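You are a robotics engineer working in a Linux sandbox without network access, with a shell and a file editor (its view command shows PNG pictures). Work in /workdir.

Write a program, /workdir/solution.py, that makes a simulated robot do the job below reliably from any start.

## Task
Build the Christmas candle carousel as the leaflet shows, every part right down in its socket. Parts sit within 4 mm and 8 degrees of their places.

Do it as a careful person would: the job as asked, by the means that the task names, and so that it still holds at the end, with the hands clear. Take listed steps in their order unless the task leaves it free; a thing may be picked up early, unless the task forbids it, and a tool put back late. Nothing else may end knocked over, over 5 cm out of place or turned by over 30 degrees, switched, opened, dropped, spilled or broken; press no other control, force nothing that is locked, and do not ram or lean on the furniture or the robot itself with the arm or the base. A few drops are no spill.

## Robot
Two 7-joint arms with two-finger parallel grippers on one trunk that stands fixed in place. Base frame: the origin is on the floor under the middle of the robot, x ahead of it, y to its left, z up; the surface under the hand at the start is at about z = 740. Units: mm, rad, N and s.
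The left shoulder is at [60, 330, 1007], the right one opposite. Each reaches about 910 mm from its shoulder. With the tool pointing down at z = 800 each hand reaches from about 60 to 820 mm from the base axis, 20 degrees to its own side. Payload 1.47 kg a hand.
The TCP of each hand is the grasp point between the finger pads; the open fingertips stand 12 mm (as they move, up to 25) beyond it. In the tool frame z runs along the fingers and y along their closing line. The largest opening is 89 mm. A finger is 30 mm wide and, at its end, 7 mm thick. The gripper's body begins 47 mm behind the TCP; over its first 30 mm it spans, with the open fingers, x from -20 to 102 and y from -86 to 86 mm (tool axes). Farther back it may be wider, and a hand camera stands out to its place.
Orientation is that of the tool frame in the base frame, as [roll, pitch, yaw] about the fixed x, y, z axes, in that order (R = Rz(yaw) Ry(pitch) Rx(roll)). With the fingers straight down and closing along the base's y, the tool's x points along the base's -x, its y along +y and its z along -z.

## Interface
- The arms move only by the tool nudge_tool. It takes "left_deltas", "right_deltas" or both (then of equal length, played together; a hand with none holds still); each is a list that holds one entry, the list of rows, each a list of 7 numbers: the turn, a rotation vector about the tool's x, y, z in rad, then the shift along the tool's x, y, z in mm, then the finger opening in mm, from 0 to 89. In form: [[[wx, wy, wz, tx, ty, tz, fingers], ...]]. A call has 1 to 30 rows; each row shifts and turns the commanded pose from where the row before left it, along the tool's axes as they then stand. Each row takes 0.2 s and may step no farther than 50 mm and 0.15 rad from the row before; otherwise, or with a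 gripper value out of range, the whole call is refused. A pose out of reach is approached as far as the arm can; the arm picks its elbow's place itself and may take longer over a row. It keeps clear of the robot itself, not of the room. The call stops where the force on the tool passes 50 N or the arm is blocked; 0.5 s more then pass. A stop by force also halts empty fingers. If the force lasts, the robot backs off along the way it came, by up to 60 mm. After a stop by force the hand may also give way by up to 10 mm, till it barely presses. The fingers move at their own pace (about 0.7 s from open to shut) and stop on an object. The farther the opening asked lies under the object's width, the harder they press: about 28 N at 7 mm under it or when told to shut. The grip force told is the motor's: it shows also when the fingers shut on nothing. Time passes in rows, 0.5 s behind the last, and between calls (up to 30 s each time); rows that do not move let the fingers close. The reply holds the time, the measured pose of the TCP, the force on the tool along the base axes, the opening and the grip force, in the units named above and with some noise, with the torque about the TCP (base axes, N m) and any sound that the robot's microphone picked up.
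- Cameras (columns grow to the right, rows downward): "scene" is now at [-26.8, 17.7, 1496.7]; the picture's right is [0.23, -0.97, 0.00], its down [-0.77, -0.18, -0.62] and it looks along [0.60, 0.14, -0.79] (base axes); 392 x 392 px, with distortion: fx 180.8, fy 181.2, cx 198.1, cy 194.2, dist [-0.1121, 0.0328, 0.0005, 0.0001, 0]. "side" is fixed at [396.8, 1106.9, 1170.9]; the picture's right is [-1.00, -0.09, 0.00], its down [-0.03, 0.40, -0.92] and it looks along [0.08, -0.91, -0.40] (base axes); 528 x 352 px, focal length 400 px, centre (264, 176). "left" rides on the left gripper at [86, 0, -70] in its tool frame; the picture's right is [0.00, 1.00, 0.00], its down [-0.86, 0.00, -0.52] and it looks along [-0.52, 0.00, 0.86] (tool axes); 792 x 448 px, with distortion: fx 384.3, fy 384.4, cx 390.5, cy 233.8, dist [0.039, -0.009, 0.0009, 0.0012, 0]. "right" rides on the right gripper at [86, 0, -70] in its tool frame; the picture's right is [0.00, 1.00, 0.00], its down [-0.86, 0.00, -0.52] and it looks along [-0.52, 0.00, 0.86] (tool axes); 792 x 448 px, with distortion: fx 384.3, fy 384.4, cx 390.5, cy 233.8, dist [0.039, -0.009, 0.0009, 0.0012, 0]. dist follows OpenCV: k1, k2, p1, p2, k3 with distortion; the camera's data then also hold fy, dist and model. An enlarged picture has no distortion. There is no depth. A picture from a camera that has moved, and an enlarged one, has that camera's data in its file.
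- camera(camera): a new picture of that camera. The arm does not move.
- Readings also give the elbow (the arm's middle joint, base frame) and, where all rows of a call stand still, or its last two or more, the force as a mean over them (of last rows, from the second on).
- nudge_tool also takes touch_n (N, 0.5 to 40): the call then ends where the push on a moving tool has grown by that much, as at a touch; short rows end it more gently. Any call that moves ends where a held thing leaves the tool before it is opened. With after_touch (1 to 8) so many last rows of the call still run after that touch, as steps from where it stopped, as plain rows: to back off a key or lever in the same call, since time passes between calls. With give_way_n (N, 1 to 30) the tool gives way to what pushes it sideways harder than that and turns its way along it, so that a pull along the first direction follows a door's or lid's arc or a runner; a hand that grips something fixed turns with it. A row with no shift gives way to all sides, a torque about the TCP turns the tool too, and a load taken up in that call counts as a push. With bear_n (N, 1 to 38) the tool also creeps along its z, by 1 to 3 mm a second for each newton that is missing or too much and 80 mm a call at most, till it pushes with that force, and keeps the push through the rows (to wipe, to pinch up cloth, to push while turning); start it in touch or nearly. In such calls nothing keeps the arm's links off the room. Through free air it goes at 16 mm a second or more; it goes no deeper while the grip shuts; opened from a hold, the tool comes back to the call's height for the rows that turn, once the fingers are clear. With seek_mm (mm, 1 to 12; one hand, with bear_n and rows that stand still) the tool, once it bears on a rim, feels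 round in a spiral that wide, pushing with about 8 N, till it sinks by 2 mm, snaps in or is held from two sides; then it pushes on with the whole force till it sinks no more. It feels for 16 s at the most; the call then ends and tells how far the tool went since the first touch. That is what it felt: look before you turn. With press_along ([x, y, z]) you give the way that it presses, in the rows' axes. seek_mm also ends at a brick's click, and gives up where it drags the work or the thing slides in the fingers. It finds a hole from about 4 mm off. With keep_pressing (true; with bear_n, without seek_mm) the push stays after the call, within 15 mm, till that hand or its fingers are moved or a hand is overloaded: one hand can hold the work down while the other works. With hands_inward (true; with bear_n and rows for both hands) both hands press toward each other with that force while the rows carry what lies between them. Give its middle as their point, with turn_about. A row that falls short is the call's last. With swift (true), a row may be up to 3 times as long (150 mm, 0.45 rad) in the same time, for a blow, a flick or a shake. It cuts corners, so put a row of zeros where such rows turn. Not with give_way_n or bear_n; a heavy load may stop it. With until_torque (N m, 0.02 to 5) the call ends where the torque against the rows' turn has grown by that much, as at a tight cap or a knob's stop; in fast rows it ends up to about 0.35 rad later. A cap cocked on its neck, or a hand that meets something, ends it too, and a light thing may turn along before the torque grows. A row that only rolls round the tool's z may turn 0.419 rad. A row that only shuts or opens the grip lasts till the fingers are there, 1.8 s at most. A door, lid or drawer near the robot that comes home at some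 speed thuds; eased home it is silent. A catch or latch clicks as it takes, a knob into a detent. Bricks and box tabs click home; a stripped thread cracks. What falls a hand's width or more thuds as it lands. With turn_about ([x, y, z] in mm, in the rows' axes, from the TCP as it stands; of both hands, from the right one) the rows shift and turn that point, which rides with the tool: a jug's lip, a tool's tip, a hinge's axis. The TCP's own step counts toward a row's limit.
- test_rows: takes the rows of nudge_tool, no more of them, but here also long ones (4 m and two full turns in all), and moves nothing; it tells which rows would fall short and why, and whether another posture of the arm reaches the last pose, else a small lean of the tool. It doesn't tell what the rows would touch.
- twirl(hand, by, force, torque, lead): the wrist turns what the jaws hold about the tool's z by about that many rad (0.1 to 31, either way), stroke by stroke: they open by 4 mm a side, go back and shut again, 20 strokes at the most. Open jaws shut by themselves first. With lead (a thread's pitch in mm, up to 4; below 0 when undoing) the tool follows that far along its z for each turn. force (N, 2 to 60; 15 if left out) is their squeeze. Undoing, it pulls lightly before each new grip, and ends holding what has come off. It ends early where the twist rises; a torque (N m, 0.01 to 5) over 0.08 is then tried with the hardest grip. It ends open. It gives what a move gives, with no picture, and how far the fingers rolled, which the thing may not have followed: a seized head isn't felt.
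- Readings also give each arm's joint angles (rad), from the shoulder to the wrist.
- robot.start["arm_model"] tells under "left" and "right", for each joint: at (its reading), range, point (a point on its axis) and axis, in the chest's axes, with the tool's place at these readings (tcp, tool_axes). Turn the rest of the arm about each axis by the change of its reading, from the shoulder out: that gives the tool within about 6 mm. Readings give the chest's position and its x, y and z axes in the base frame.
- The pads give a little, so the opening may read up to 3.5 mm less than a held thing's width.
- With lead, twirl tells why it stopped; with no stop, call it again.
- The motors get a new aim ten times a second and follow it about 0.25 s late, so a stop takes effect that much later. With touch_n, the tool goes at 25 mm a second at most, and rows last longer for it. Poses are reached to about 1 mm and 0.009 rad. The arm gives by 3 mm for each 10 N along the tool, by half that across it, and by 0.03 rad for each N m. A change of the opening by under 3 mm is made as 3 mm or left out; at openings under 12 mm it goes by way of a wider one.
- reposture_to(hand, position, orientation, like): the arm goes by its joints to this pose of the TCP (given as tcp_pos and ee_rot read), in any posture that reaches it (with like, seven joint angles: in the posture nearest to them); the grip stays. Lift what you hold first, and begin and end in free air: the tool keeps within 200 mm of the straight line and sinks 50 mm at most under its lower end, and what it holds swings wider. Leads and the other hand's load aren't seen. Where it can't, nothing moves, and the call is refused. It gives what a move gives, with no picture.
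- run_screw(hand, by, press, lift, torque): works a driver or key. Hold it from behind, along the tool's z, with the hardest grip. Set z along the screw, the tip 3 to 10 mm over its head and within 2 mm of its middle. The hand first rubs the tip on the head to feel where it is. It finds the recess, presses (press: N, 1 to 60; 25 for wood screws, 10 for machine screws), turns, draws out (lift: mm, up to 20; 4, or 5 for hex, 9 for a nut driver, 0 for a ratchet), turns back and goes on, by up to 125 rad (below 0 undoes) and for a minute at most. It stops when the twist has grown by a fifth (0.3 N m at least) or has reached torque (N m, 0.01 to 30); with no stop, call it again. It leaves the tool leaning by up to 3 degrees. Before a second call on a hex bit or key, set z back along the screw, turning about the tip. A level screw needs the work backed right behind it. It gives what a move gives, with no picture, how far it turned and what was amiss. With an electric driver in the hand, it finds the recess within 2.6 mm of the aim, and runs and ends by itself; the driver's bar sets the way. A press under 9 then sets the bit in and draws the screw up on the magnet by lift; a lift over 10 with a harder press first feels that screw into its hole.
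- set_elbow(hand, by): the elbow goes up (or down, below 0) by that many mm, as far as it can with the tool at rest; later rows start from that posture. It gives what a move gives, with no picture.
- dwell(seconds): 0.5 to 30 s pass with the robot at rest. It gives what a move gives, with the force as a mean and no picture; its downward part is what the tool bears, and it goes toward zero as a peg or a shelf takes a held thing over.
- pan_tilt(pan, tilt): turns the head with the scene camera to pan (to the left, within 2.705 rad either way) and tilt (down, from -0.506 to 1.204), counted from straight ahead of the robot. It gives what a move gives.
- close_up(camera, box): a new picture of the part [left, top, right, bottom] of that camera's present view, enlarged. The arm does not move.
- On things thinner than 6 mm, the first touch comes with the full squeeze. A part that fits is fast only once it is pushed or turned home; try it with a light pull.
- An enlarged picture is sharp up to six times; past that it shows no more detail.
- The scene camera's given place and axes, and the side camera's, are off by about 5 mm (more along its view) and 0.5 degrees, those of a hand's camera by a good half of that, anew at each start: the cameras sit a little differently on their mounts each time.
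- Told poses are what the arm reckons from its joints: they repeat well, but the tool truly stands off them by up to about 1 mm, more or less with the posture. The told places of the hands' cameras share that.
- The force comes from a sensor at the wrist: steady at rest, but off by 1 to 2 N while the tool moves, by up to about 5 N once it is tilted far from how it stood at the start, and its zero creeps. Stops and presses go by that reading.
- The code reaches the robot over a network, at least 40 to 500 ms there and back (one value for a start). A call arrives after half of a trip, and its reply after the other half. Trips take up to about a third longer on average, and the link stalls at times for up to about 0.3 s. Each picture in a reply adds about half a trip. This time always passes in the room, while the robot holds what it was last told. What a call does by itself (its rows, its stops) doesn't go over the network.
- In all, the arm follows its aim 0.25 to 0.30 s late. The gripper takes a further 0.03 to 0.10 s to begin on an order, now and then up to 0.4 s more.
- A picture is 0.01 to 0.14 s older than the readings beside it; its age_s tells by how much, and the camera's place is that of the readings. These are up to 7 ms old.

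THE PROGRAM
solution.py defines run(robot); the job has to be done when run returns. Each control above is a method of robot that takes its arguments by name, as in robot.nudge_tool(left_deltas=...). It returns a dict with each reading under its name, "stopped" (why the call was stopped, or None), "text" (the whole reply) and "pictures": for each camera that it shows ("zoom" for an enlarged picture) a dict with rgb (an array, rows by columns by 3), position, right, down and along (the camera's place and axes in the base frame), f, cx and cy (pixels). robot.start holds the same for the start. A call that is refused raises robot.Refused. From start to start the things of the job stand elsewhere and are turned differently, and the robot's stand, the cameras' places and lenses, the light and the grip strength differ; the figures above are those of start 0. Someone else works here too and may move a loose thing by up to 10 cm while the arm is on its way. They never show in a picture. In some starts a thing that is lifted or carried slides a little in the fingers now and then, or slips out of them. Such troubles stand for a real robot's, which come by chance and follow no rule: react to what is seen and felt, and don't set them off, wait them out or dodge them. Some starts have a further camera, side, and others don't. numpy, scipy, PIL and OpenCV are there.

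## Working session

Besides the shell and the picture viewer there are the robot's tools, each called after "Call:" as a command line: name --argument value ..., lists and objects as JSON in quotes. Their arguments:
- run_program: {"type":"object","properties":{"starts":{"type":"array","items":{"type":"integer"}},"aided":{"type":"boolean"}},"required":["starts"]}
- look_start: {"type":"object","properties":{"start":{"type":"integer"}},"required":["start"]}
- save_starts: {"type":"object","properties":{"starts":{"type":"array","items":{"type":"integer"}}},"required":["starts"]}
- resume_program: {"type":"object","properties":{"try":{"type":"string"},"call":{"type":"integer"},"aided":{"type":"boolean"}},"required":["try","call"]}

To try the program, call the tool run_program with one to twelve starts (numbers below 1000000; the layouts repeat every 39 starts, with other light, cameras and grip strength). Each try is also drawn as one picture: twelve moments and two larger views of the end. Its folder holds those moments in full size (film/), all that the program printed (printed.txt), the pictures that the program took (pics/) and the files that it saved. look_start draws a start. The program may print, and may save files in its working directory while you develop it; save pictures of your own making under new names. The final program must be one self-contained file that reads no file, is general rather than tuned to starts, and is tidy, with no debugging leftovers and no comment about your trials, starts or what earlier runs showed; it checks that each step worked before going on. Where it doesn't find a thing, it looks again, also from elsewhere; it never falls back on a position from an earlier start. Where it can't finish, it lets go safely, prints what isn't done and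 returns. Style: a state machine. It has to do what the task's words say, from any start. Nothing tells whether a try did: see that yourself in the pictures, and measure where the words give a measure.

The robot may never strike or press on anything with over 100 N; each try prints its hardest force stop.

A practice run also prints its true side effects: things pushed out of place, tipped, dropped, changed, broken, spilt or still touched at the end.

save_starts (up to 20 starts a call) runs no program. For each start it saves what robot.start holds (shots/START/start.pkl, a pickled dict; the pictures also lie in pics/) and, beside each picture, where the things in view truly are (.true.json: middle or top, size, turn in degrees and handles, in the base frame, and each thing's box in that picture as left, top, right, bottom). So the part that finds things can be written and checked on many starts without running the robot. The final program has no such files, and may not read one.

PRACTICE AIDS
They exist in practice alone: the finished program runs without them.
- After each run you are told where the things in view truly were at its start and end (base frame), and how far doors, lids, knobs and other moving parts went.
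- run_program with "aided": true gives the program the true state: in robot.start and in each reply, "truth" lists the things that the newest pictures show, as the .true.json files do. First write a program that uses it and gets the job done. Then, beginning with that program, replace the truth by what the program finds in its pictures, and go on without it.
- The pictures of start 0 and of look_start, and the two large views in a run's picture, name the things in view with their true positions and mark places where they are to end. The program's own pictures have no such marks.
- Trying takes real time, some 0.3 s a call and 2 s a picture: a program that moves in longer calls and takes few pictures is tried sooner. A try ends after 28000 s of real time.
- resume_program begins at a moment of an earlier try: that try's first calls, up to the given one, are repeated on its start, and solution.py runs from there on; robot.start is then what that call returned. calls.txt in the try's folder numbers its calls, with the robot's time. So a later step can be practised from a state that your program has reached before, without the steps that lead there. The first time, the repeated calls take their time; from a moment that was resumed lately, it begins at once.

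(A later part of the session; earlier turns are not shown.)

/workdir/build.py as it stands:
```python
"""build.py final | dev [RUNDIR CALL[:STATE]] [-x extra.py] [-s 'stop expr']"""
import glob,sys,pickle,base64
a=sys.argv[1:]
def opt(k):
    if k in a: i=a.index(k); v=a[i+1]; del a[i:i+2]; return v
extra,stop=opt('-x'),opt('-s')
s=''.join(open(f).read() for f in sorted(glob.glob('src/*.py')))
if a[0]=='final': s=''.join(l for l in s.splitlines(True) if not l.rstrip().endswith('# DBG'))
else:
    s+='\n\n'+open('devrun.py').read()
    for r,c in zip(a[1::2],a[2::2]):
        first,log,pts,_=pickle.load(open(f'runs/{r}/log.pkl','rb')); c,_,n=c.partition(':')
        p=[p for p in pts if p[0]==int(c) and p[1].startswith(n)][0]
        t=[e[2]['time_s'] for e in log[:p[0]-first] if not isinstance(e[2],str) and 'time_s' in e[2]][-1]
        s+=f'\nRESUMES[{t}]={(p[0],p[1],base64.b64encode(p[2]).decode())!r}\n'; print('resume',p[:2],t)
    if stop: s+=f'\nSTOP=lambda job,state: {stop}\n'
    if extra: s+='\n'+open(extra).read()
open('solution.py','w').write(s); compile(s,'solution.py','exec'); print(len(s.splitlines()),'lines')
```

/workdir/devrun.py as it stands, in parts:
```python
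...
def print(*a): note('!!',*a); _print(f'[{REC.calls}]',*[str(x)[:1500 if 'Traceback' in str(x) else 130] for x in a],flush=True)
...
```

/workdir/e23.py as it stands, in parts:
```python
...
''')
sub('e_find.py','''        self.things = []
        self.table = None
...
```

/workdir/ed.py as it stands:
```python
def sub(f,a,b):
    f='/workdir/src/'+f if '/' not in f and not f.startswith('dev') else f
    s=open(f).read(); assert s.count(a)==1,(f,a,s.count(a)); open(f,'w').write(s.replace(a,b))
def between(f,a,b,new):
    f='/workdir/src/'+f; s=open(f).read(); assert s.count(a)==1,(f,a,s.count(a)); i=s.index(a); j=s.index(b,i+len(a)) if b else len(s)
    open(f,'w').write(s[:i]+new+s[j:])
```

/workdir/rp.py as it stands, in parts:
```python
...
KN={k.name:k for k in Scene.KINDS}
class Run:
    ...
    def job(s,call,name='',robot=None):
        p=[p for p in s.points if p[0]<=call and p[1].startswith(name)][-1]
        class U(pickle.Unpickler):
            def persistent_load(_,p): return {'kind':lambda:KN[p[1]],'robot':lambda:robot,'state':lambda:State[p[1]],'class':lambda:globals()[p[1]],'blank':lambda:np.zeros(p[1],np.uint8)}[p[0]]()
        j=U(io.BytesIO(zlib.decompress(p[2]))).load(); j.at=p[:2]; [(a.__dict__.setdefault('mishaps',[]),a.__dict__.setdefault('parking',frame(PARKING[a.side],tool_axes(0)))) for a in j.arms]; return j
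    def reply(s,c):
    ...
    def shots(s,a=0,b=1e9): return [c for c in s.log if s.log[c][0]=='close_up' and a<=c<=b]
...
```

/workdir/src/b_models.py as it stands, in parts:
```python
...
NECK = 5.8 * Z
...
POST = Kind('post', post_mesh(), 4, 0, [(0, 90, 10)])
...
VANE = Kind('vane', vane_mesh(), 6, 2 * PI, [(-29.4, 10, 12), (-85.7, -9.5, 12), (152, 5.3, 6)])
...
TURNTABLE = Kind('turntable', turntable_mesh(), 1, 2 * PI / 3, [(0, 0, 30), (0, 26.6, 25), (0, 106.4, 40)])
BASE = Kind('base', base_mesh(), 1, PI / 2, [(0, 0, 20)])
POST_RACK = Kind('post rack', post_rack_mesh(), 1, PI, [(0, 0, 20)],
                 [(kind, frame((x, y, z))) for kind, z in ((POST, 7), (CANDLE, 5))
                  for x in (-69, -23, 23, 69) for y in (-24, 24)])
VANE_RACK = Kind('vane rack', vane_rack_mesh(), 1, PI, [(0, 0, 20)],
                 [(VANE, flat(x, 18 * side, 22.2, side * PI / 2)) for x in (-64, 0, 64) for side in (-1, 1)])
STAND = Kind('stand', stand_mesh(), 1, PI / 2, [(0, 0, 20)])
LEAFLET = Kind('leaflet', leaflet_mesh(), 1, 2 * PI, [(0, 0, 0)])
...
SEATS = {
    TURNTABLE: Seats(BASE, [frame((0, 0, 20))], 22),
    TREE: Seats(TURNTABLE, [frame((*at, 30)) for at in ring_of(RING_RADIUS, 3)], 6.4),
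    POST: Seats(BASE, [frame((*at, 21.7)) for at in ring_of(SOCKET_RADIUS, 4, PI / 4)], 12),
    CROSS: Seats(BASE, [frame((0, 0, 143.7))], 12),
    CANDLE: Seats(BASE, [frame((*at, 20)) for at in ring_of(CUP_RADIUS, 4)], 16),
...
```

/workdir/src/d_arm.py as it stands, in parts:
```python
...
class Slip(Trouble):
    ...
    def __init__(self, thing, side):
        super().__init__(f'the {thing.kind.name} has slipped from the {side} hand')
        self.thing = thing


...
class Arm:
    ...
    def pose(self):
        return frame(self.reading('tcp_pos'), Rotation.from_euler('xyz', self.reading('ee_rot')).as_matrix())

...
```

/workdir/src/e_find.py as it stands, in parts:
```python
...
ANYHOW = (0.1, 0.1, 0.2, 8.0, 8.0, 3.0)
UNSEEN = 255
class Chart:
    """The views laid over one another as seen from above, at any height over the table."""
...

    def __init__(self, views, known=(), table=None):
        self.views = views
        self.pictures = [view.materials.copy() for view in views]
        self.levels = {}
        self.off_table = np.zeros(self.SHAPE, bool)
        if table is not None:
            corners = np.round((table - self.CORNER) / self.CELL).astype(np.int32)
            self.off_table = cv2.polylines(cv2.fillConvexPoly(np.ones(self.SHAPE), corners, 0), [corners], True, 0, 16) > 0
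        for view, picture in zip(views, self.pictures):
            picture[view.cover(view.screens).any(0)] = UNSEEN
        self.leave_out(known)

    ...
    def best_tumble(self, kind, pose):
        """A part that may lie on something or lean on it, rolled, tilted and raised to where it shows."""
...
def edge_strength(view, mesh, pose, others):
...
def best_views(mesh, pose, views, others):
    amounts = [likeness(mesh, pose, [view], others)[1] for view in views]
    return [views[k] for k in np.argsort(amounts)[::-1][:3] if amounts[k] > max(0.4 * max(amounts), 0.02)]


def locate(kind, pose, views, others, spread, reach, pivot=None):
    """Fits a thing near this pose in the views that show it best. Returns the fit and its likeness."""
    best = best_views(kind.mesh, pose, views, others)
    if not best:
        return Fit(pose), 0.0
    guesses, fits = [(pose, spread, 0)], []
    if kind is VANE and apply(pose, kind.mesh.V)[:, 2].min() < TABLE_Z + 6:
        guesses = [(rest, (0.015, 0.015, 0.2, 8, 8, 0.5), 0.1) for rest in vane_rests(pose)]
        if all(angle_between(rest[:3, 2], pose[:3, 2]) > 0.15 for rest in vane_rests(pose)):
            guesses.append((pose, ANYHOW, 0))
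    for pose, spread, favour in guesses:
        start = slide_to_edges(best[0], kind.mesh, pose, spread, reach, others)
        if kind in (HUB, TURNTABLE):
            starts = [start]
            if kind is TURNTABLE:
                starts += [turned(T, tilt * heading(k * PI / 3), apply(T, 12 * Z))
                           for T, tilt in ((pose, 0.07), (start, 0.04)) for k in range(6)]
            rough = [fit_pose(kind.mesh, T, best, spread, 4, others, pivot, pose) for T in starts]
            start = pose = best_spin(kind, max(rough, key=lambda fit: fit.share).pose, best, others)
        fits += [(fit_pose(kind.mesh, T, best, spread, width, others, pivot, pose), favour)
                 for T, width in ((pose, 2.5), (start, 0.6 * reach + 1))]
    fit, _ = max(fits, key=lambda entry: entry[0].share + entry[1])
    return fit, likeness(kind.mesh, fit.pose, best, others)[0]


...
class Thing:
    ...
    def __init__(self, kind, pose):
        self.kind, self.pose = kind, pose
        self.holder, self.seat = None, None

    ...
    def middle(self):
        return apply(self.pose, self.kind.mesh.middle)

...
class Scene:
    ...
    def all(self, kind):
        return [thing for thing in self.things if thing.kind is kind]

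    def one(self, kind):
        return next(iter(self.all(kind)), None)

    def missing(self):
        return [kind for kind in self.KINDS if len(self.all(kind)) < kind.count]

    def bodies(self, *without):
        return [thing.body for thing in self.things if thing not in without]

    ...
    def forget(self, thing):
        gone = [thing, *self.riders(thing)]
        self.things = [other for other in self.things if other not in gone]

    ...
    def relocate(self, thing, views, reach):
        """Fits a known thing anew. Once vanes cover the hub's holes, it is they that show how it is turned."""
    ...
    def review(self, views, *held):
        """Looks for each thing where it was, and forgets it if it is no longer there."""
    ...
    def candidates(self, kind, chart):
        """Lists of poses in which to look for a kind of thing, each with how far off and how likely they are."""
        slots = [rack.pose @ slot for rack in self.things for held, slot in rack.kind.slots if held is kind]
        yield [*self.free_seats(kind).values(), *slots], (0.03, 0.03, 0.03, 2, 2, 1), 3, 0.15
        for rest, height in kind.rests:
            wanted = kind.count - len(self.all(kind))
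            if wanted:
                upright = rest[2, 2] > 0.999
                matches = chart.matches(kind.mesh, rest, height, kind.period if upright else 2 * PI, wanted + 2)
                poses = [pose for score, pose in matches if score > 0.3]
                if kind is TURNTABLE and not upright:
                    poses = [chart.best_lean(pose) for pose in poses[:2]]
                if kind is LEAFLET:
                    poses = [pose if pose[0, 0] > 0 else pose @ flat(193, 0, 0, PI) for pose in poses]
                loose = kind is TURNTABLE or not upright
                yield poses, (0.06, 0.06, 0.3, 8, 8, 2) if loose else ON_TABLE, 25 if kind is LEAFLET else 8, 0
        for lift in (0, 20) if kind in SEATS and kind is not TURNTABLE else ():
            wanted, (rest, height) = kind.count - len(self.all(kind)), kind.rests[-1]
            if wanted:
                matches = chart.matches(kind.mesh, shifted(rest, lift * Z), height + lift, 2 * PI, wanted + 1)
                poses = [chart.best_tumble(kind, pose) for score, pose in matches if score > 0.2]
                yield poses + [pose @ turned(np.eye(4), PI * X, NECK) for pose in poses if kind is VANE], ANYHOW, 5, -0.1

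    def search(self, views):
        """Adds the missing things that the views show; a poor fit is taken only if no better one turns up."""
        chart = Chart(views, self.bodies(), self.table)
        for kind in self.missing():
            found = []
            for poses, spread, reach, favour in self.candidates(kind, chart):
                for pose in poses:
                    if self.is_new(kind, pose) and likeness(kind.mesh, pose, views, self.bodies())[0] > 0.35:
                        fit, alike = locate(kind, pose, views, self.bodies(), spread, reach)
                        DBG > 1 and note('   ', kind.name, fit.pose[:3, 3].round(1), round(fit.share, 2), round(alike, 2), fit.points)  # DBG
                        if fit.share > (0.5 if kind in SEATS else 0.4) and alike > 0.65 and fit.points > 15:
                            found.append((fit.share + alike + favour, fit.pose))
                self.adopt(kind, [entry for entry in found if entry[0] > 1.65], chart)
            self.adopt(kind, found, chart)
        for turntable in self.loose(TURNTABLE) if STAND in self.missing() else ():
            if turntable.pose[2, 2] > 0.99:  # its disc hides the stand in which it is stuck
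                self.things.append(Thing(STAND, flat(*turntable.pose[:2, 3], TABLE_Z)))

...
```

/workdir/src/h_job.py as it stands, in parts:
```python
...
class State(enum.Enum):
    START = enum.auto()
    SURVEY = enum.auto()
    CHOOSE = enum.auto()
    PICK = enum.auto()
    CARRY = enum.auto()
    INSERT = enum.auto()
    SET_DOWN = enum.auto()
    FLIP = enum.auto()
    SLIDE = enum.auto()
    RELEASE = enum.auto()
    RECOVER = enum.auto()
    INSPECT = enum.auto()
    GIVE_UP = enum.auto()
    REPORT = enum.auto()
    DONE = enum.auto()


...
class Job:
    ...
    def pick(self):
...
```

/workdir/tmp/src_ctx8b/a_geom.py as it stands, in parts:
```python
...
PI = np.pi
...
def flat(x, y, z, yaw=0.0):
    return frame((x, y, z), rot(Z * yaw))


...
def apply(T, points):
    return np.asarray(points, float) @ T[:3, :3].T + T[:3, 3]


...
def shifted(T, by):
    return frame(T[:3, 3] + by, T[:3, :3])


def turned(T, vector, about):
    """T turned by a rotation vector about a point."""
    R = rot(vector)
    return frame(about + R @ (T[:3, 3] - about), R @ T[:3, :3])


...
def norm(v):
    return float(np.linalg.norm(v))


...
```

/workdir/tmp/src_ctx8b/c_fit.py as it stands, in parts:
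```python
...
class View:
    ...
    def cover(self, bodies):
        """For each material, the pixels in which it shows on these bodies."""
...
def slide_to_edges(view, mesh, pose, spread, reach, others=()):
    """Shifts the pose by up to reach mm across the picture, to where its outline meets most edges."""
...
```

View /workdir/tmp/m.png

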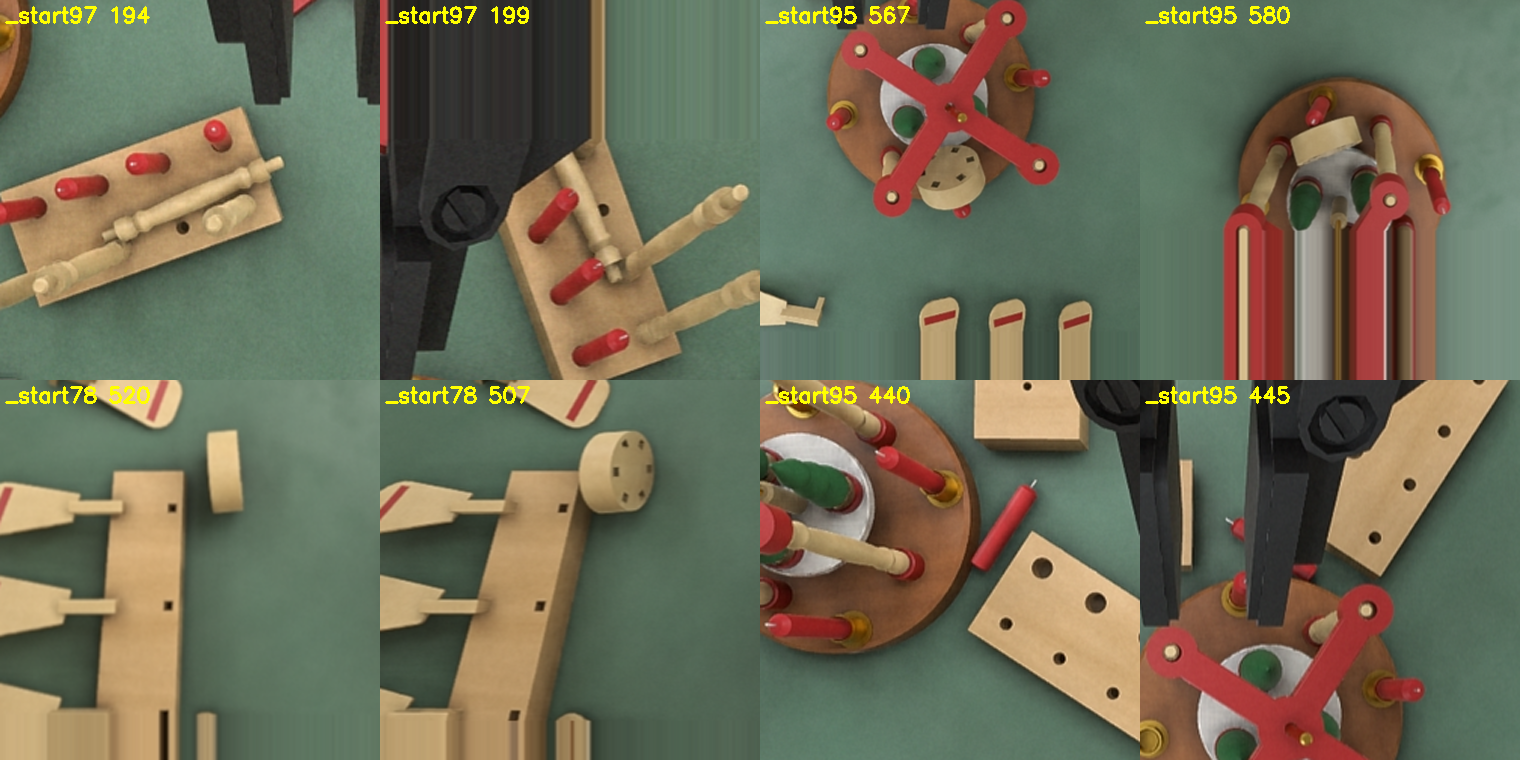

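```bash
cd /workdir && cat > t54.py <<'E'
from rp import *
import glob,re
for f in sorted(glob.glob('runs/0*/notes.txt')):
    L=open(f).read().splitlines()
    for i,l in enumerate(L):
        if 'has slipped' in l and not any(x.startswith('!! drop') for x in L[max(0,i-3):i]):
            run=f.split('/')[1]; kind=re.search(r'the (\w+) has slipped',l).group(1)
            nxt=[x for x in L[i:i+60] if x.startswith('[')][0]; c=int(nxt[1:nxt.index(']')])
            try:
                R=Run(run); j=R.job(c,'RECOVER'); a=j.plan.arm; t0=[p for p in R.points if p[0]<c and p[1] in('CARRY','SET_DOWN','FLIP')][-1]
                b=j.scene.one(BASE).pose[:2,3]; w=f'dist base {norm(a.pose[:2,3]-b):.0f} pick {norm((a.pose-j.plan.pick.tool)[:2,3]):.0f} z {a.pose[2,3]:.0f} dt {a.readings["time_s"]-R.job(t0[0],t0[1]).arms[0].readings["time_s"]:.0f}'
            except Exception as e: w=str(e)[:30]
            plan=[x for x in L[i:] if x.startswith('   plan '+kind)][:1]
            print(run,c,l[3:40],w,'|',plan[0][8:60] if plan else None,'|',L[-2][:40] if L[-2].startswith('!!') else L[-1][:40])
E
python t54.py
```

```text
025_start63 590 CARRY: the vane has slipped from the  dist base 239 pick 250 z 996 dt 6 | vane at [587, -138, 742] left  lean 0 cost 6.1 | !! Not done, still to be built in: 2 x v
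027_start102 435 PICK: the vane has slipped from the r dist base 329 pick 0 z 807 dt 44 | vane at [527, -160, 761] left CARRY 7.9 lean 10 cost | !! The carousel is built.
027_start102 619 SURVEY: the vane has slipped from the dist base 479 pick 55 z 1076 dt 102 | vane at [569, -400, 746] right CARRY 7.9 lean -10 co | !! The carousel is built.
027_start93 769 PICK: the vane has slipped from the r dist base 40 pick 1 z 1025 dt 102 | None | !! Not done, still to be built in: 1 x h
028_start71 620 SET_DOWN: the vane has slipped from t dist base 395 pick 339 z 789 dt 14 | vane at [495, -360, 746] right CARRY 7.9 lean 0 cost | !! The carousel is built.
033_start92 45 PICK: the turntable has slipped from  list index out of range | turntable at [474, 299, 823] left CARRY 4.7 lean 0 c | !! The carousel is built.
033_start92 356 PICK: the cross has slipped from the  dist base 438 pick 1 z 814 dt 36 | cross at [342, 477, 745] left CARRY 16.0 lean 0 cost | !! The carousel is built.
033_start92 817 SURVEY: the vane has slipped from the dist base 370 pick 286 z 1071 dt 62 | vane at [329, -316, 1028] right CARRY 7.9 lean 0 cos | !! The carousel is built.
```

```bash
cd /workdir && cp -r src tmp/src_ctx9a
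sed -i "s/^            \[a.__dict__.setdefault('parking'.*$/            job.__dict__.setdefault('begun',True); job.scene.__dict__.setdefault('upset',job.setbacks>0)/" devrun.py
sed -i "s/j.at=p\[:2\]; /j.at=p[:2]; j.__dict__.setdefault('begun',True); j.scene.__dict__.setdefault('upset',False); /" rp.py
cat > e24.py <<'E'
from ed import *
sub('e_find.py','''    def __init__(self, views, known=(), table=None):''','''    def __init__(self, views, known=(), table=None, screens=()):''')
sub('e_find.py','''            picture[view.cover(view.screens).any(0)] = UNSEEN''','''            picture[view.cover([*view.screens, *screens]).any(0)] = UNSEEN''')
sub('e_find.py','''        chart = Chart(views, self.bodies(), self.table)
''','''        chart = Chart(views, self.bodies(), self.table, [leaflet.body for leaflet in self.all(LEAFLET)])
''')
between('e_find.py','        for lift in (0, 20) if kind in SEATS','    def search(','''        rests = kind.rests[::2] if kind is TURNTABLE else kind.rests[-1:] if kind in SEATS else []
        for (rest, height), lift in itertools.product(rests, (0, 20)):
            wanted = kind.count - len(self.all(kind))
            if wanted:
                matches = chart.matches(kind.mesh, shifted(rest, lift * Z), height + lift, 2 * PI, wanted + 1)
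                poses = [chart.best_tumble(kind, pose) for score, pose in matches if score > 0.2]
                yield poses + [pose @ turned(np.eye(4), PI * X, NECK) for pose in poses if kind is VANE], ANYHOW, 5, -0.1
        for block in self.all(POST_RACK) + self.all(VANE_RACK) + self.all(STAND) if kind is POST else ():
            if kind in self.missing():
                yield lying_on(block, kind, chart.views, self.bodies(block)), ANYHOW, 4, -0.1

''')
sub('e_find.py','''def locate(kind''','''def lying_on(block, kind, views, others):
    """The likeliest poses of a part on a wooden block, where its colour does not show it but its edges do."""
    views, rest = best_views(*block.body, views, others), kind.rests[-1][0]
    length, _, top = block.kind.mesh.V.max(0)
    centred = shifted(rest, -apply(rest, kind.mesh.middle) * [1, 1, 0])
    poses = [slide_to_edges(view, kind.mesh, block.pose @ flat(x, 0, top, yaw) @ centred, (0, 0, 0, 20, 20, 1), 30, others)
             for view in views[:1] for x in (-0.6 * length, 0, 0.6 * length) for yaw in np.arange(0, PI, 0.07)]
    return sorted(poses, key=lambda pose: sum(edge_strength(view, kind.mesh, pose, others) for view in views))[-6:]


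def locate(kind''')
E
python e24.py; cat t45.py; cat > t55.py <<'E'
from rp import *
import dev,time
run,a,b,kn=sys.argv[1],int(sys.argv[2]),int(sys.argv[3]),sys.argv[4]
R=Run(*run.split('+')); job=R.job(a,'SURVEY'); sc=job.scene; kind=KN[kn]
for t in sc.all(kind):
    if t.middle[2]>850 and not t.holder: sc.forget(t)
vs=[R.view(c,job) for c in R.shots(a+1,b)]; t0=time.time()
sc.review(vs); print('missing',[k.name for k in sc.missing()]); dev.DBG=2; sc.search(vs); print(round(time.time()-t0),'s')
for t in sc.all(kind):
    f,al=sc.relocate(t,vs,3); print(t,t.pose[:3,2].round(2),round(f.share,2),round(al,2))
E
python t55.py 033_start86 72 99 turntable; python t55.py 033_start97 187 216 post
```

```text
from rp import *
import time
run,a,b=sys.argv[1],int(sys.argv[2]),int(sys.argv[3])
R=Run(*run.split('+')); job=R.job(a); sc=job.scene
views=[R.view(k,job) for k in R.shots(a,b)]
print(job.at,len(views))
before={id(t):t.pose.copy() for t in sc.things}; old=list(sc.things)
t0=time.time(); sc.review(views,*[x.held for x in job.arms]); print('review',round(time.time()-t0),[str(t) for t in old if t not in sc.things])
for t in sc.things:
    d=inv(before[id(t)])@t.pose
    if norm(d[:3,3])>1.5 or (norm(rotvec(d[:3,:3]))>0.04 and t.kind.period): print('  ',t,'*' if t.holder else '',d[:3,3].round(1),np.degrees(rotvec(d[:3,:3])).round(1))
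n=len(sc.things); t0=time.time(); sc.search(views); print('search',round(time.time()-t0),[(str(t),t.seat,np.degrees(Rotation.from_matrix(t.pose[:3,:3]).as_euler('xyz')).round()) for t in sc.things[n:]],'missing',[k.name for k in sc.missing()],'wanting',{k.name:c for k,c in sc.wanting().items()})
missing ['turntable']
    turntable [628.5  76.5 759.2] 0.5 0.52 1567
    turntable [612.8  94.5 741. ] 0.49 0.51 1512
    turntable [615.8  90.8 761.1] 0.89 0.94 1639
    turntable [615.8  90.8 761.1] 0.88 0.94 1636
36 s
turntable at [616, 91, 854] [ 0. -0.  1.] 0.89 0.94
missing ['post']
    post [738.  292.3 746.8] 0.49 0.39 309
    post [769.3 351.2 747. ] 0.35 0.45 169
    post [722.4 335.8 746.9] 0.53 0.56 106
    post [706.1 379.6 746.7] 0.54 0.7 175
    post [728.5 424.7 763.6] 0.59 0.98 316
    post [782.5 289.7 767. ] 0.6 0.99 312
    post [776.1 300.4 763.3] 0.6 0.97 314
    post [779.  288.  766.1] 0.81 0.98 322
    post [771.6 298.5 764.2] 0.64 0.97 321
    post [773.9 299.7 765.3] 0.92 0.99 321
23 s
post at [799, 265, 812] [-0.  0.  1.] 0.91 1.0
post at [784, 308, 812] [0. 0. 1.] 0.87 1.0
post at [752, 396, 814] [-0.  0.  1.] 0.88 1.0
post at [747, 361, 766] [-0.4   0.92  0.01] 0.93 0.99
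```

```bash
cd /workdir && python build.py dev 033_start113 866:CHOOSE 033_start77 820:CHOOSE 028_start64 663:CHOOSE 028_start60 688:CHOOSE 033_start86 72:SURVEY 033_start97 187:SURVEY 033_start115 269:CHOOSE -s "job.built>=job.__dict__.setdefault('b0',job.built)+5"
```

```text
resume (866, 'CHOOSE') 1538.7
resume (820, 'CHOOSE') 1467.7
resume (663, 'CHOOSE') 1213.8
resume (688, 'CHOOSE') 1176.9
resume (72, 'SURVEY') 142.5
resume (187, 'SURVEY') 363.9
resume (269, 'CHOOSE') 564.7
2568 lines
```

Call:
resume_program --try "033_start113" --call 866

```text
start 113: the program ran to its end; ended at 1959 s after 190 calls; force stops 0; side effects: none; picture: runs/034_start113/film.png
truly, at the start (base frame, mm): carousel base middle [647.0, 119.0, 761.0], turned -80.0 degrees; carousel post middle [758.0, 411.0, 814.0], turned -95.0 degrees; small red candle middle [710.0, 415.0, 783.0], turned -95.0 degrees; carousel post middle [754.0, 365.0, 814.0], turned -95.0 degrees; small red candle middle [707.0, 369.0, 783.0], turned -95.0 degrees; carousel post middle [751.0, 319.0, 814.0], turned -95.0 degrees; small red candle middle [703.0, 323.0, 783.0], turned -95.0 degrees; carousel post middle [747.0, 274.0, 814.0], turned -95.0 degrees; small red candle middle [699.0, 277.0, 783.0], turned -95.0 degrees; carousel turntable middle [771.0, 534.0, 832.0], turned 97.0 degrees; little fir tree middle [508.0, -93.0, 769.0], turned 44.0 degrees; little fir tree middle [453.0, 50.0, 769.0], turned 99.0 degrees; little fir tree middle [507.0, -285.0, 769.0], turned 5.0 degrees; carousel cross middle [558.0, 460.0, 746.0], turned 107.0 degrees; carousel hub middle [500.0, -374.0, 750.0], turned -4.0 degrees; carousel vane middle [909.0, -180.0, 746.0], turned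 74.0 degrees
truly, at the end (base frame, mm): carousel base middle [605.0, 124.0, 761.0], turned -81.0 degrees; carousel post middle [549.0, 164.0, 829.0], turned -154.0 degrees; small red candle middle [591.0, 208.0, 798.0], turned -80.0 degrees; carousel post middle [645.0, 180.0, 829.0], turned 36.0 degrees; small red candle middle [521.0, 110.0, 798.0], turned 118.0 degrees; carousel post middle [565.0, 68.0, 829.0], turned -95.0 degrees; small red candle middle [689.0, 138.0, 798.0], turned -151.0 degrees; carousel post middle [661.0, 84.0, 829.0], turned -170.0 degrees; small red candle middle [619.0, 41.0, 798.0], turned -107.0 degrees; carousel turntable middle [605.0, 124.0, 852.0], turned 52.0 degrees; little fir tree middle [580.0, 143.0, 819.0], turned 160.0 degrees; little fir tree middle [634.0, 137.0, 820.0], turned 165.0 degrees; little fir tree middle [601.0, 93.0, 819.0], turned -99.0 degrees; carousel cross middle [605.0, 124.0, 890.0], turned 9.0 degrees; carousel hub middle [604.0, 124.0, 941.0], turned -5.0 degrees; carousel vane middle [673.0, 118.0, 951.0], turned -5.0 degrees
[881] SLIDE: the fingers did not shut on the vane at [855, -148, 749]
[964] RELEASE: the vane at [593, -66, 749] is not where it was
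[1056] The carousel is built.
```

Call:
resume_program --try "033_start77" --call 820

```text
start 77: the program ran to its end; ended at 1756 s after 141 calls; force stops 0; side effects: none; picture: runs/035_start77/film.png
truly, at the start (base frame, mm): carousel base middle [629.0, 187.0, 761.0], turned -80.0 degrees; carousel post middle [705.0, 501.0, 814.0], turned -87.0 degrees; small red candle middle [657.0, 498.0, 783.0], turned -87.0 degrees; carousel post middle [708.0, 455.0, 814.0], turned -87.0 degrees; small red candle middle [660.0, 452.0, 783.0], turned -87.0 degrees; carousel post middle [711.0, 409.0, 814.0], turned -87.0 degrees; small red candle middle [663.0, 406.0, 783.0], turned -87.0 degrees; carousel post middle [714.0, 363.0, 814.0], turned -87.0 degrees; small red candle middle [666.0, 361.0, 783.0], turned -87.0 degrees; carousel turntable middle [478.0, 399.0, 832.0], turned 22.0 degrees; little fir tree middle [409.0, 79.0, 769.0], turned 74.0 degrees; little fir tree middle [449.0, -56.0, 769.0], turned -123.0 degrees; little fir tree middle [393.0, -5.0, 769.0], turned -173.0 degrees; carousel cross middle [480.0, 571.0, 746.0], turned 170.0 degrees; carousel hub middle [425.0, -215.0, 750.0], turned 19.0 degrees; carousel vane middle [538.0, 7.0, 746.0], turned 133.0 degrees
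truly, at the end (base frame, mm): carousel base middle [629.0, 187.0, 761.0], turned -80.0 degrees; carousel post middle [669.0, 243.0, 829.0], turned -93.0 degrees; small red candle middle [713.0, 202.0, 798.0], turned -137.0 degrees; carousel post middle [572.0, 226.0, 829.0], turned 177.0 degrees; small red candle middle [545.0, 171.0, 798.0], turned 93.0 degrees; carousel post middle [686.0, 147.0, 829.0], turned 159.0 degrees; small red candle middle [615.0, 270.0, 798.0], turned -65.0 degrees; carousel post middle [589.0, 130.0, 829.0], turned -79.0 degrees; small red candle middle [644.0, 103.0, 798.0], turned 122.0 degrees; carousel turntable middle [630.0, 187.0, 852.0], turned -22.0 degrees; little fir tree middle [641.0, 216.0, 819.0], turned 178.0 degrees; little fir tree middle [599.0, 182.0, 820.0], turned 115.0 degrees; little fir tree middle [649.0, 162.0, 820.0], turned 164.0 degrees; carousel cross middle [629.0, 187.0, 890.0], turned 100.0 degrees; carousel hub middle [630.0, 188.0, 941.0], turned 56.0 degrees; carousel vane middle [661.0, 126.0, 951.0], turned -64.0 degrees
[844] RELEASE: the vane at [756, -212, 748] is not where it was
[961] The carousel is built.
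```

Call:
resume_program --try "028_start60" --call 688

```text
start 60: the program ran to its end; ended at 1177 s after 0 calls; force stops 0; side effects: none; picture: runs/036_start60/film.png
truly, at the start (base frame, mm): carousel base middle [623.0, 100.0, 761.0], turned -97.0 degrees; carousel post middle [705.0, 425.0, 814.0], turned -101.0 degrees; small red candle middle [658.0, 434.0, 783.0], turned -101.0 degrees; carousel post middle [697.0, 379.0, 814.0], turned -101.0 degrees; small red candle middle [649.0, 388.0, 783.0], turned -101.0 degrees; carousel post middle [688.0, 334.0, 814.0], turned -101.0 degrees; small red candle middle [641.0, 343.0, 783.0], turned -101.0 degrees; carousel post middle [680.0, 289.0, 814.0], turned -101.0 degrees; small red candle middle [633.0, 298.0, 783.0], turned -101.0 degrees; carousel turntable middle [432.0, 217.0, 832.0], turned 175.0 degrees; little fir tree middle [425.0, 98.0, 769.0], turned 170.0 degrees; little fir tree middle [444.0, -145.0, 769.0], turned 82.0 degrees; little fir tree middle [435.0, -76.0, 769.0], turned 157.0 degrees; carousel cross middle [504.0, 471.0, 746.0], turned -58.0 degrees; carousel hub middle [462.0, -236.0, 750.0], turned 72.0 degrees; carousel vane middle [589.0, -396.0, 746.0], turned 7.0 degrees
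truly, at the end (base frame, mm): carousel base middle [556.0, 45.0, 761.0], turned -105.0 degrees; carousel post middle [496.0, 11.0, 829.0], turned 164.0 degrees; small red candle middle [474.0, 67.0, 798.0], turned 64.0 degrees; carousel post middle [521.0, 105.0, 829.0], turned -135.0 degrees; small red candle middle [638.0, 23.0, 798.0], turned -177.0 degrees; carousel post middle [615.0, 80.0, 829.0], turned -165.0 degrees; small red candle middle [578.0, 128.0, 798.0], turned -84.0 degrees; carousel post middle [590.0, -15.0, 829.0], turned 180.0 degrees; small red candle middle [534.0, -37.0, 798.0], turned 174.0 degrees; carousel turntable middle [556.0, 45.0, 852.0], turned 167.0 degrees; little fir tree middle [549.0, 15.0, 819.0], turned -157.0 degrees; little fir tree middle [533.0, 67.0, 820.0], turned -165.0 degrees; little fir tree middle [586.0, 54.0, 820.0], turned -130.0 degrees; carousel cross middle [556.0, 45.0, 890.0], turned -105.0 degrees; carousel hub middle [555.0, 45.0, 941.0], turned 91.0 degrees; carousel vane middle [612.0, -461.0, 752.0], turned -23.0 degrees
[688] Traceback (most recent call last):
  File "solution.py", line 2548, in run
    while state is not State.DONE: checkpoint(job,state); state=job.step(state)
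                                                                ~~~~~~~~^^^^^^^
  File "solution.py", line 2198, in step
    return getattr(self, state.name.lower())()
           ~~~~~~~~~~~~~~~~~~~~~~~~~~~~~~~~~^^
  File "solution.py", line 2305, in pick
    travel(scene, arm, plan.pick.hover, plan.pick.posture, grip.opening)
    ~~~~~~^^^^^^^^^^^^^^^^^^^^^^^^^^^^^^^^^^^^^^^^^^^^^^^^^^^^^^^^^^^^^^
  File "solution.py", line 1929, in travel
    park(scene, arm.other)
    ~~~~^^^^^^^^^^^^^^^^^^
  File "solution.py", line 1924, in park
    if arm.off(arm.parking)[0] > 10:
               ^^^^^^^^^^^
AttributeError: 'Arm' object has no attribute 'parking'
```

Call:
resume_program --try "033_start115" --call 269

```text
start 115: the program ran to its end; ended at 815 s after 123 calls; force stops 0; side effects: none; picture: runs/037_start115/film.png
truly, at the start (base frame, mm): carousel base middle [573.0, 64.0, 761.0], turned -99.0 degrees; carousel post middle [660.0, 406.0, 814.0], turned -92.0 degrees; small red candle middle [612.0, 407.0, 783.0], turned -92.0 degrees; carousel post middle [659.0, 360.0, 814.0], turned -92.0 degrees; small red candle middle [611.0, 361.0, 783.0], turned -92.0 degrees; carousel post middle [658.0, 314.0, 814.0], turned -92.0 degrees; small red candle middle [610.0, 316.0, 783.0], turned -92.0 degrees; carousel post middle [657.0, 268.0, 814.0], turned -92.0 degrees; small red candle middle [609.0, 270.0, 783.0], turned -92.0 degrees; carousel turntable middle [519.0, 230.0, 823.0], turned 88.0 degrees; little fir tree middle [410.0, 42.0, 769.0], turned 79.0 degrees; little fir tree middle [418.0, -137.0, 769.0], turned -68.0 degrees; little fir tree middle [440.0, -376.0, 769.0], turned -97.0 degrees; carousel cross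 middle [489.0, 477.0, 746.0], turned 105.0 degrees; carousel hub middle [471.0, -304.0, 750.0], turned -51.0 degrees; carousel vane middle [561.0, -119.0, 762.0], turned 90.0 degrees
truly, at the end (base frame, mm): carousel base middle [573.0, 64.0, 761.0], turned -99.0 degrees; carousel post middle [629.0, 104.0, 829.0], turned -145.0 degrees; small red candle middle [612.0, 408.0, 783.0], turned -92.0 degrees; carousel post middle [517.0, 24.0, 829.0], turned -90.0 degrees; small red candle middle [657.0, 50.0, 798.0], turned -174.0 degrees; carousel post middle [613.0, 8.0, 829.0], turned -54.0 degrees; small red candle middle [609.0, 316.0, 783.0], turned -92.0 degrees; carousel post middle [533.0, 120.0, 829.0], turned -146.0 degrees; small red candle middle [559.0, -19.0, 798.0], turned -117.0 degrees; carousel turntable middle [573.0, 64.0, 852.0], turned 77.0 degrees; little fir tree middle [582.0, 34.0, 819.0], turned 34.0 degrees; little fir tree middle [594.0, 87.0, 820.0], turned 62.0 degrees; little fir tree middle [543.0, 71.0, 819.0], turned 68.0 degrees; carousel cross middle [573.0, 63.0, 890.0], turned -9.0 degrees; carousel hub middle [471.0, -304.0, 750.0], turned -51.0 degrees; carousel vane middle [561.0, -119.0, 762.0], turned 90.0 degrees
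```

```bash
cd /workdir && sed -i "s/^            job.__dict__.setdefault('begun',True);/            [a.__dict__.setdefault('parking',frame(PARKING[a.side],tool_axes(0))) for a in job.arms]; job.__dict__.setdefault('begun',True);/" devrun.py; for r in 034_start113 035_start77; do grep -v "settle\|travel\|scene\|review\|around\|posture" runs/$r/notes.txt | cut -c1-150 | grep -v "^\[.*\(CHOOSE\|RECOVER\|SURVEY\)" | head -58; echo; done; grep -h "shaft\|thread\|plan post" runs/037_start115/notes.txt
```

```text
[866] PICK t=1539 real=7
   plan vane at [855, -147, 749] right SLIDE 18 lean -167 cost 7.9
   found vane at [855, -147, 749] [ 0.22 -0.04 -0.42] [ 0.   0.2 -0. ] z 754.78 0.99 0.95 728
   down [-0.08  0.3   0.53] [ 1.4 -1.   1.7] None
[878] SLIDE t=1565 real=23
   pinched 0.0 [ 0.5 -0.9  6.6] 46
!! SLIDE: the fingers did not shut on the vane at [855, -148, 749]
[914] PICK t=1623 real=96
   plan vane at [868, -149, 749] right SLIDE 18 lean -142 cost 6.9
   felt 6 0.15 [0.54 0.  ]
   found vane at [868, -149, 749] [ 1.08  0.48 -0.19] [-0.1  0.   0.1] z 755.2 0.98 0.95 638
   down [ 0.33 -0.88 -0.49] [ 1.2 -1.8  1.7] None
[925] SLIDE t=1675 real=122
   pinched 7.9 [ 1.5 -1.8  1.6] 34
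   slid 7.9 [ 1.7 -1.8  1.4] None
[930] RELEASE t=1684 real=129
   found vane at [826, -294, 751] [-1.13  0.52 -2.7 ] [-0.2 -0.   0.9] z 754.79 0.99 0.95 673
[936] PICK t=1690 real=134
   plan vane at [825, -293, 749] right FLIP 23.4 lean 150 cost 3.3
   felt 20 0.44 [0.58 0.  ]
   found vane at [825, -293, 749] [ 0.05  0.45 -0.5 ] [ 0.2 -0.2  0.1] z 754.29 0.98 0.95 738
   down [-0.01  0.29  0.54] [ 0.9 -1.   1.3] None
   grip 7.9 23.4 27.6 [ 0.8 -0.9  1.2]
   lifted 7.9 [ 0.5 -1.   1. ] 0.2
[951] FLIP t=1717 real=151
   felt 20 0.01 [0.52 0.  ]
   swung 7.9 [-0.7 -1.2  2.6] (1.3130154332394264, 0.007208256960801192) None
[959] RELEASE t=1739 real=176
   found vane at [593, -66, 749] [-2.15 17.53 -4.2 ] [ 15.9 -23.9   4.8] z 753.41 0.58 0.75 557
!! RELEASE: the vane at [593, -66, 749] is not where it was
[995] PICK t=1793 real=253
   plan vane at [588, -42, 745] left CARRY 7.9 lean 0 cost 4.1
   felt 20 0.03 [0.32 0.  ]
   found vane at [588, -42, 745] [-0.01 -0.02  0.95] [0.2 0.  0.3] z 753.38 0.89 0.94 408
   down [ 0.38  0.66 -0.  ] [-0.1  0.6  0. ] None
   grip 7.9 7.9 27.8 [0.  0.3 0.1]
   lifted 7.9 [-0.2  0.   0.3] -0.2
   slid? 0.77 0.54 0.85 0.69 [ 0.3  0.8 -0.8]
   hold [-0.42  0.05  0.6 ] [0.1 0.9 1. ] 0.85 0.69 0.84 130
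[1014] CARRY t=1855 real=295
[1018] INSERT t=1866 real=307
   hold [-0.04 -0.08  0.1 ] [-0.3 -0.1 -0.1] 0.98 0.93 0.85 129
   found hub at [604, 123, 940] [-0.16  0.14  0.65] [-0.   0.2 -0.1] z 931.01 0.93 1.0 169
   found hub at [604, 124, 941] [-0.05 -0.18 -0.41] [ 0.  -0.1  0.1] z 930.6 0.93 1.0 406
   miss [-0.03 -0.1  17.  ]
   in 0 [ 0.39 -0.89 -1.25] [0.1 0.1 1.1] stopped in row 16
[1024] RELEASE t=1877 real=328
   found hub at [604, 123, 941] [-0.58  0.08 -0.04] [-1.2  4.4 -0. ] z 930.56 0.96 0.99 139
   found vane at [673, 118, 952] [-0.05 -0.15  0.19] [-0.1  1.6  0.2] z 950.83 0.99 0.94 175
   seated vane 0 [-0.04 -0.15  0.19] [-0.2  1.6  0.2]
[1027] INSPECT t=1880 real=337
[1056] REPORT t=1959 real=416
!! The carousel is built.

[820] PICK t=1468 real=6
   plan vane at [859, -106, 746] right SLIDE 18 lean 56 cost 7.0
   found vane at [859, -106, 746] [ 1.38  0.9  -0.16] [-0.1 -0.8 -0. ] z 753.12 0.9 0.97 500
   down [ 0.41 -0.09 -0.8 ] [-0.4 -0.1  0.3] None
[833] SLIDE t=1493 real=21
   pinched 14.4 [-0.6  0.   0.4] 34
   slid 14.4 [-0.6 -0.2  0. ] None
[838] RELEASE t=1502 real=28
   found vane at [756, -212, 748] [  2.41   1.81 -10.33] [-18.5  57.1  -1.5] z 744.71 0.35 0.79 435
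!! RELEASE: the vane at [756, -212, 748] is not where it was
[876] PICK t=1560 real=92
   plan vane at [746, -208, 747] right SET_DOWN 12.7 lean 0 cost 6.3
   felt 8 0.05 [0.63 0.  ]
   found vane at [746, -208, 747] [ 0.09 -0.62 -0.63] [ 0.6 -0.1  0.3] z 752.76 0.88 0.94 545
   down [-0.22 -0.11 -0.07] [-0.4  0.  -0.4] None
   grip 8.0 12.7 27.7 [-0.7 -0.4  3. ]
   lifted 8.0 [-0.1  0.2 -0.6] 0.4
[888] SET_DOWN t=1613 real=118
   felt 20 0.03 [0.7  0.01]
   down [ 0.4   0.22 -4.07] [-1.4 -0.9  2. ] None
[893] RELEASE t=1624 real=127
   found vane at [456, 9, 745] [-0.86 -0.86  1.57] [ 0.2 -0.6  1.6] z 753.02 0.86 0.94 504
[898] PICK t=1628 real=133
   plan vane at [456, 7, 746] left CARRY 7.9 lean 0 cost 3.8
   felt 20 0.01 [0.22 0.  ]
   found vane at [456, 7, 746] [0.73 0.03 0.58] [ 0.3 -0.2  0.1] z 753.6 0.83 0.94 400
   down [ 0.46 -0.16  0.37] [-0.4 -0.2 -0.5] None
   grip 8.0 7.9 27.9 [-0.3 -0.2 -0.5]
   lifted 8.0 [-0.5 -0.2 -0.8] 0.4
   slid? 0.71 0.64 0.72 0.65 [ 0.1 -0.   0.1]
   hold [ 0.84 -0.27 -0.23] [-0.1 -0.3  0.7] 0.71 0.64 0.68 137
[915] CARRY t=1660 real=153
[919] INSERT t=1668 real=160
   hold [-0.22 -0.03  0.32] [ 0.2 -0.1  0.1] 0.81 0.78 0.68 134
   found hub at [629, 185, 940] [ 0.82  0.64 -0.91] [-0.3 -0.5  0.3] z 928.82 0.96 0.99 173
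   found hub at [630, 186, 939] [-0.2  -0.31  0.23] [ 0.2  0.2 -0.1] z 929.05 0.95 1.0 405
   miss [ 0.16 -0.14 16.38]
   in 0 [-0.64 -0.76  0.05] [-0.3 -0.2  0.4] stopped in row 16
[929] RELEASE t=1682 real=182
   found hub at [630, 186, 939] [ 0.7   1.22 -0.  ] [-4.6 -0.9  0.3] z 929.05 0.99 0.99 142
   found vane at [599, 250, 951] [-0.17  0.02  0.51] [-1.8 -1.1 -0.2] z 949.66 0.92 0.93 160
   seated vane 1 [0.09 0.15 0.51] [-0.2  2.1 -0.2]
[932] INSPECT t=1685 real=190
[961] REPORT t=1756 real=247
!! The carousel is built.

   plan post at [555, 189, 749] right CARRY 16.1 lean 60 cost 6.5
   shaft [565.9   66.01 944.18] 0.95 388 [208, 180]
   thread 0 [-0.2  0.1  0. ] None
```

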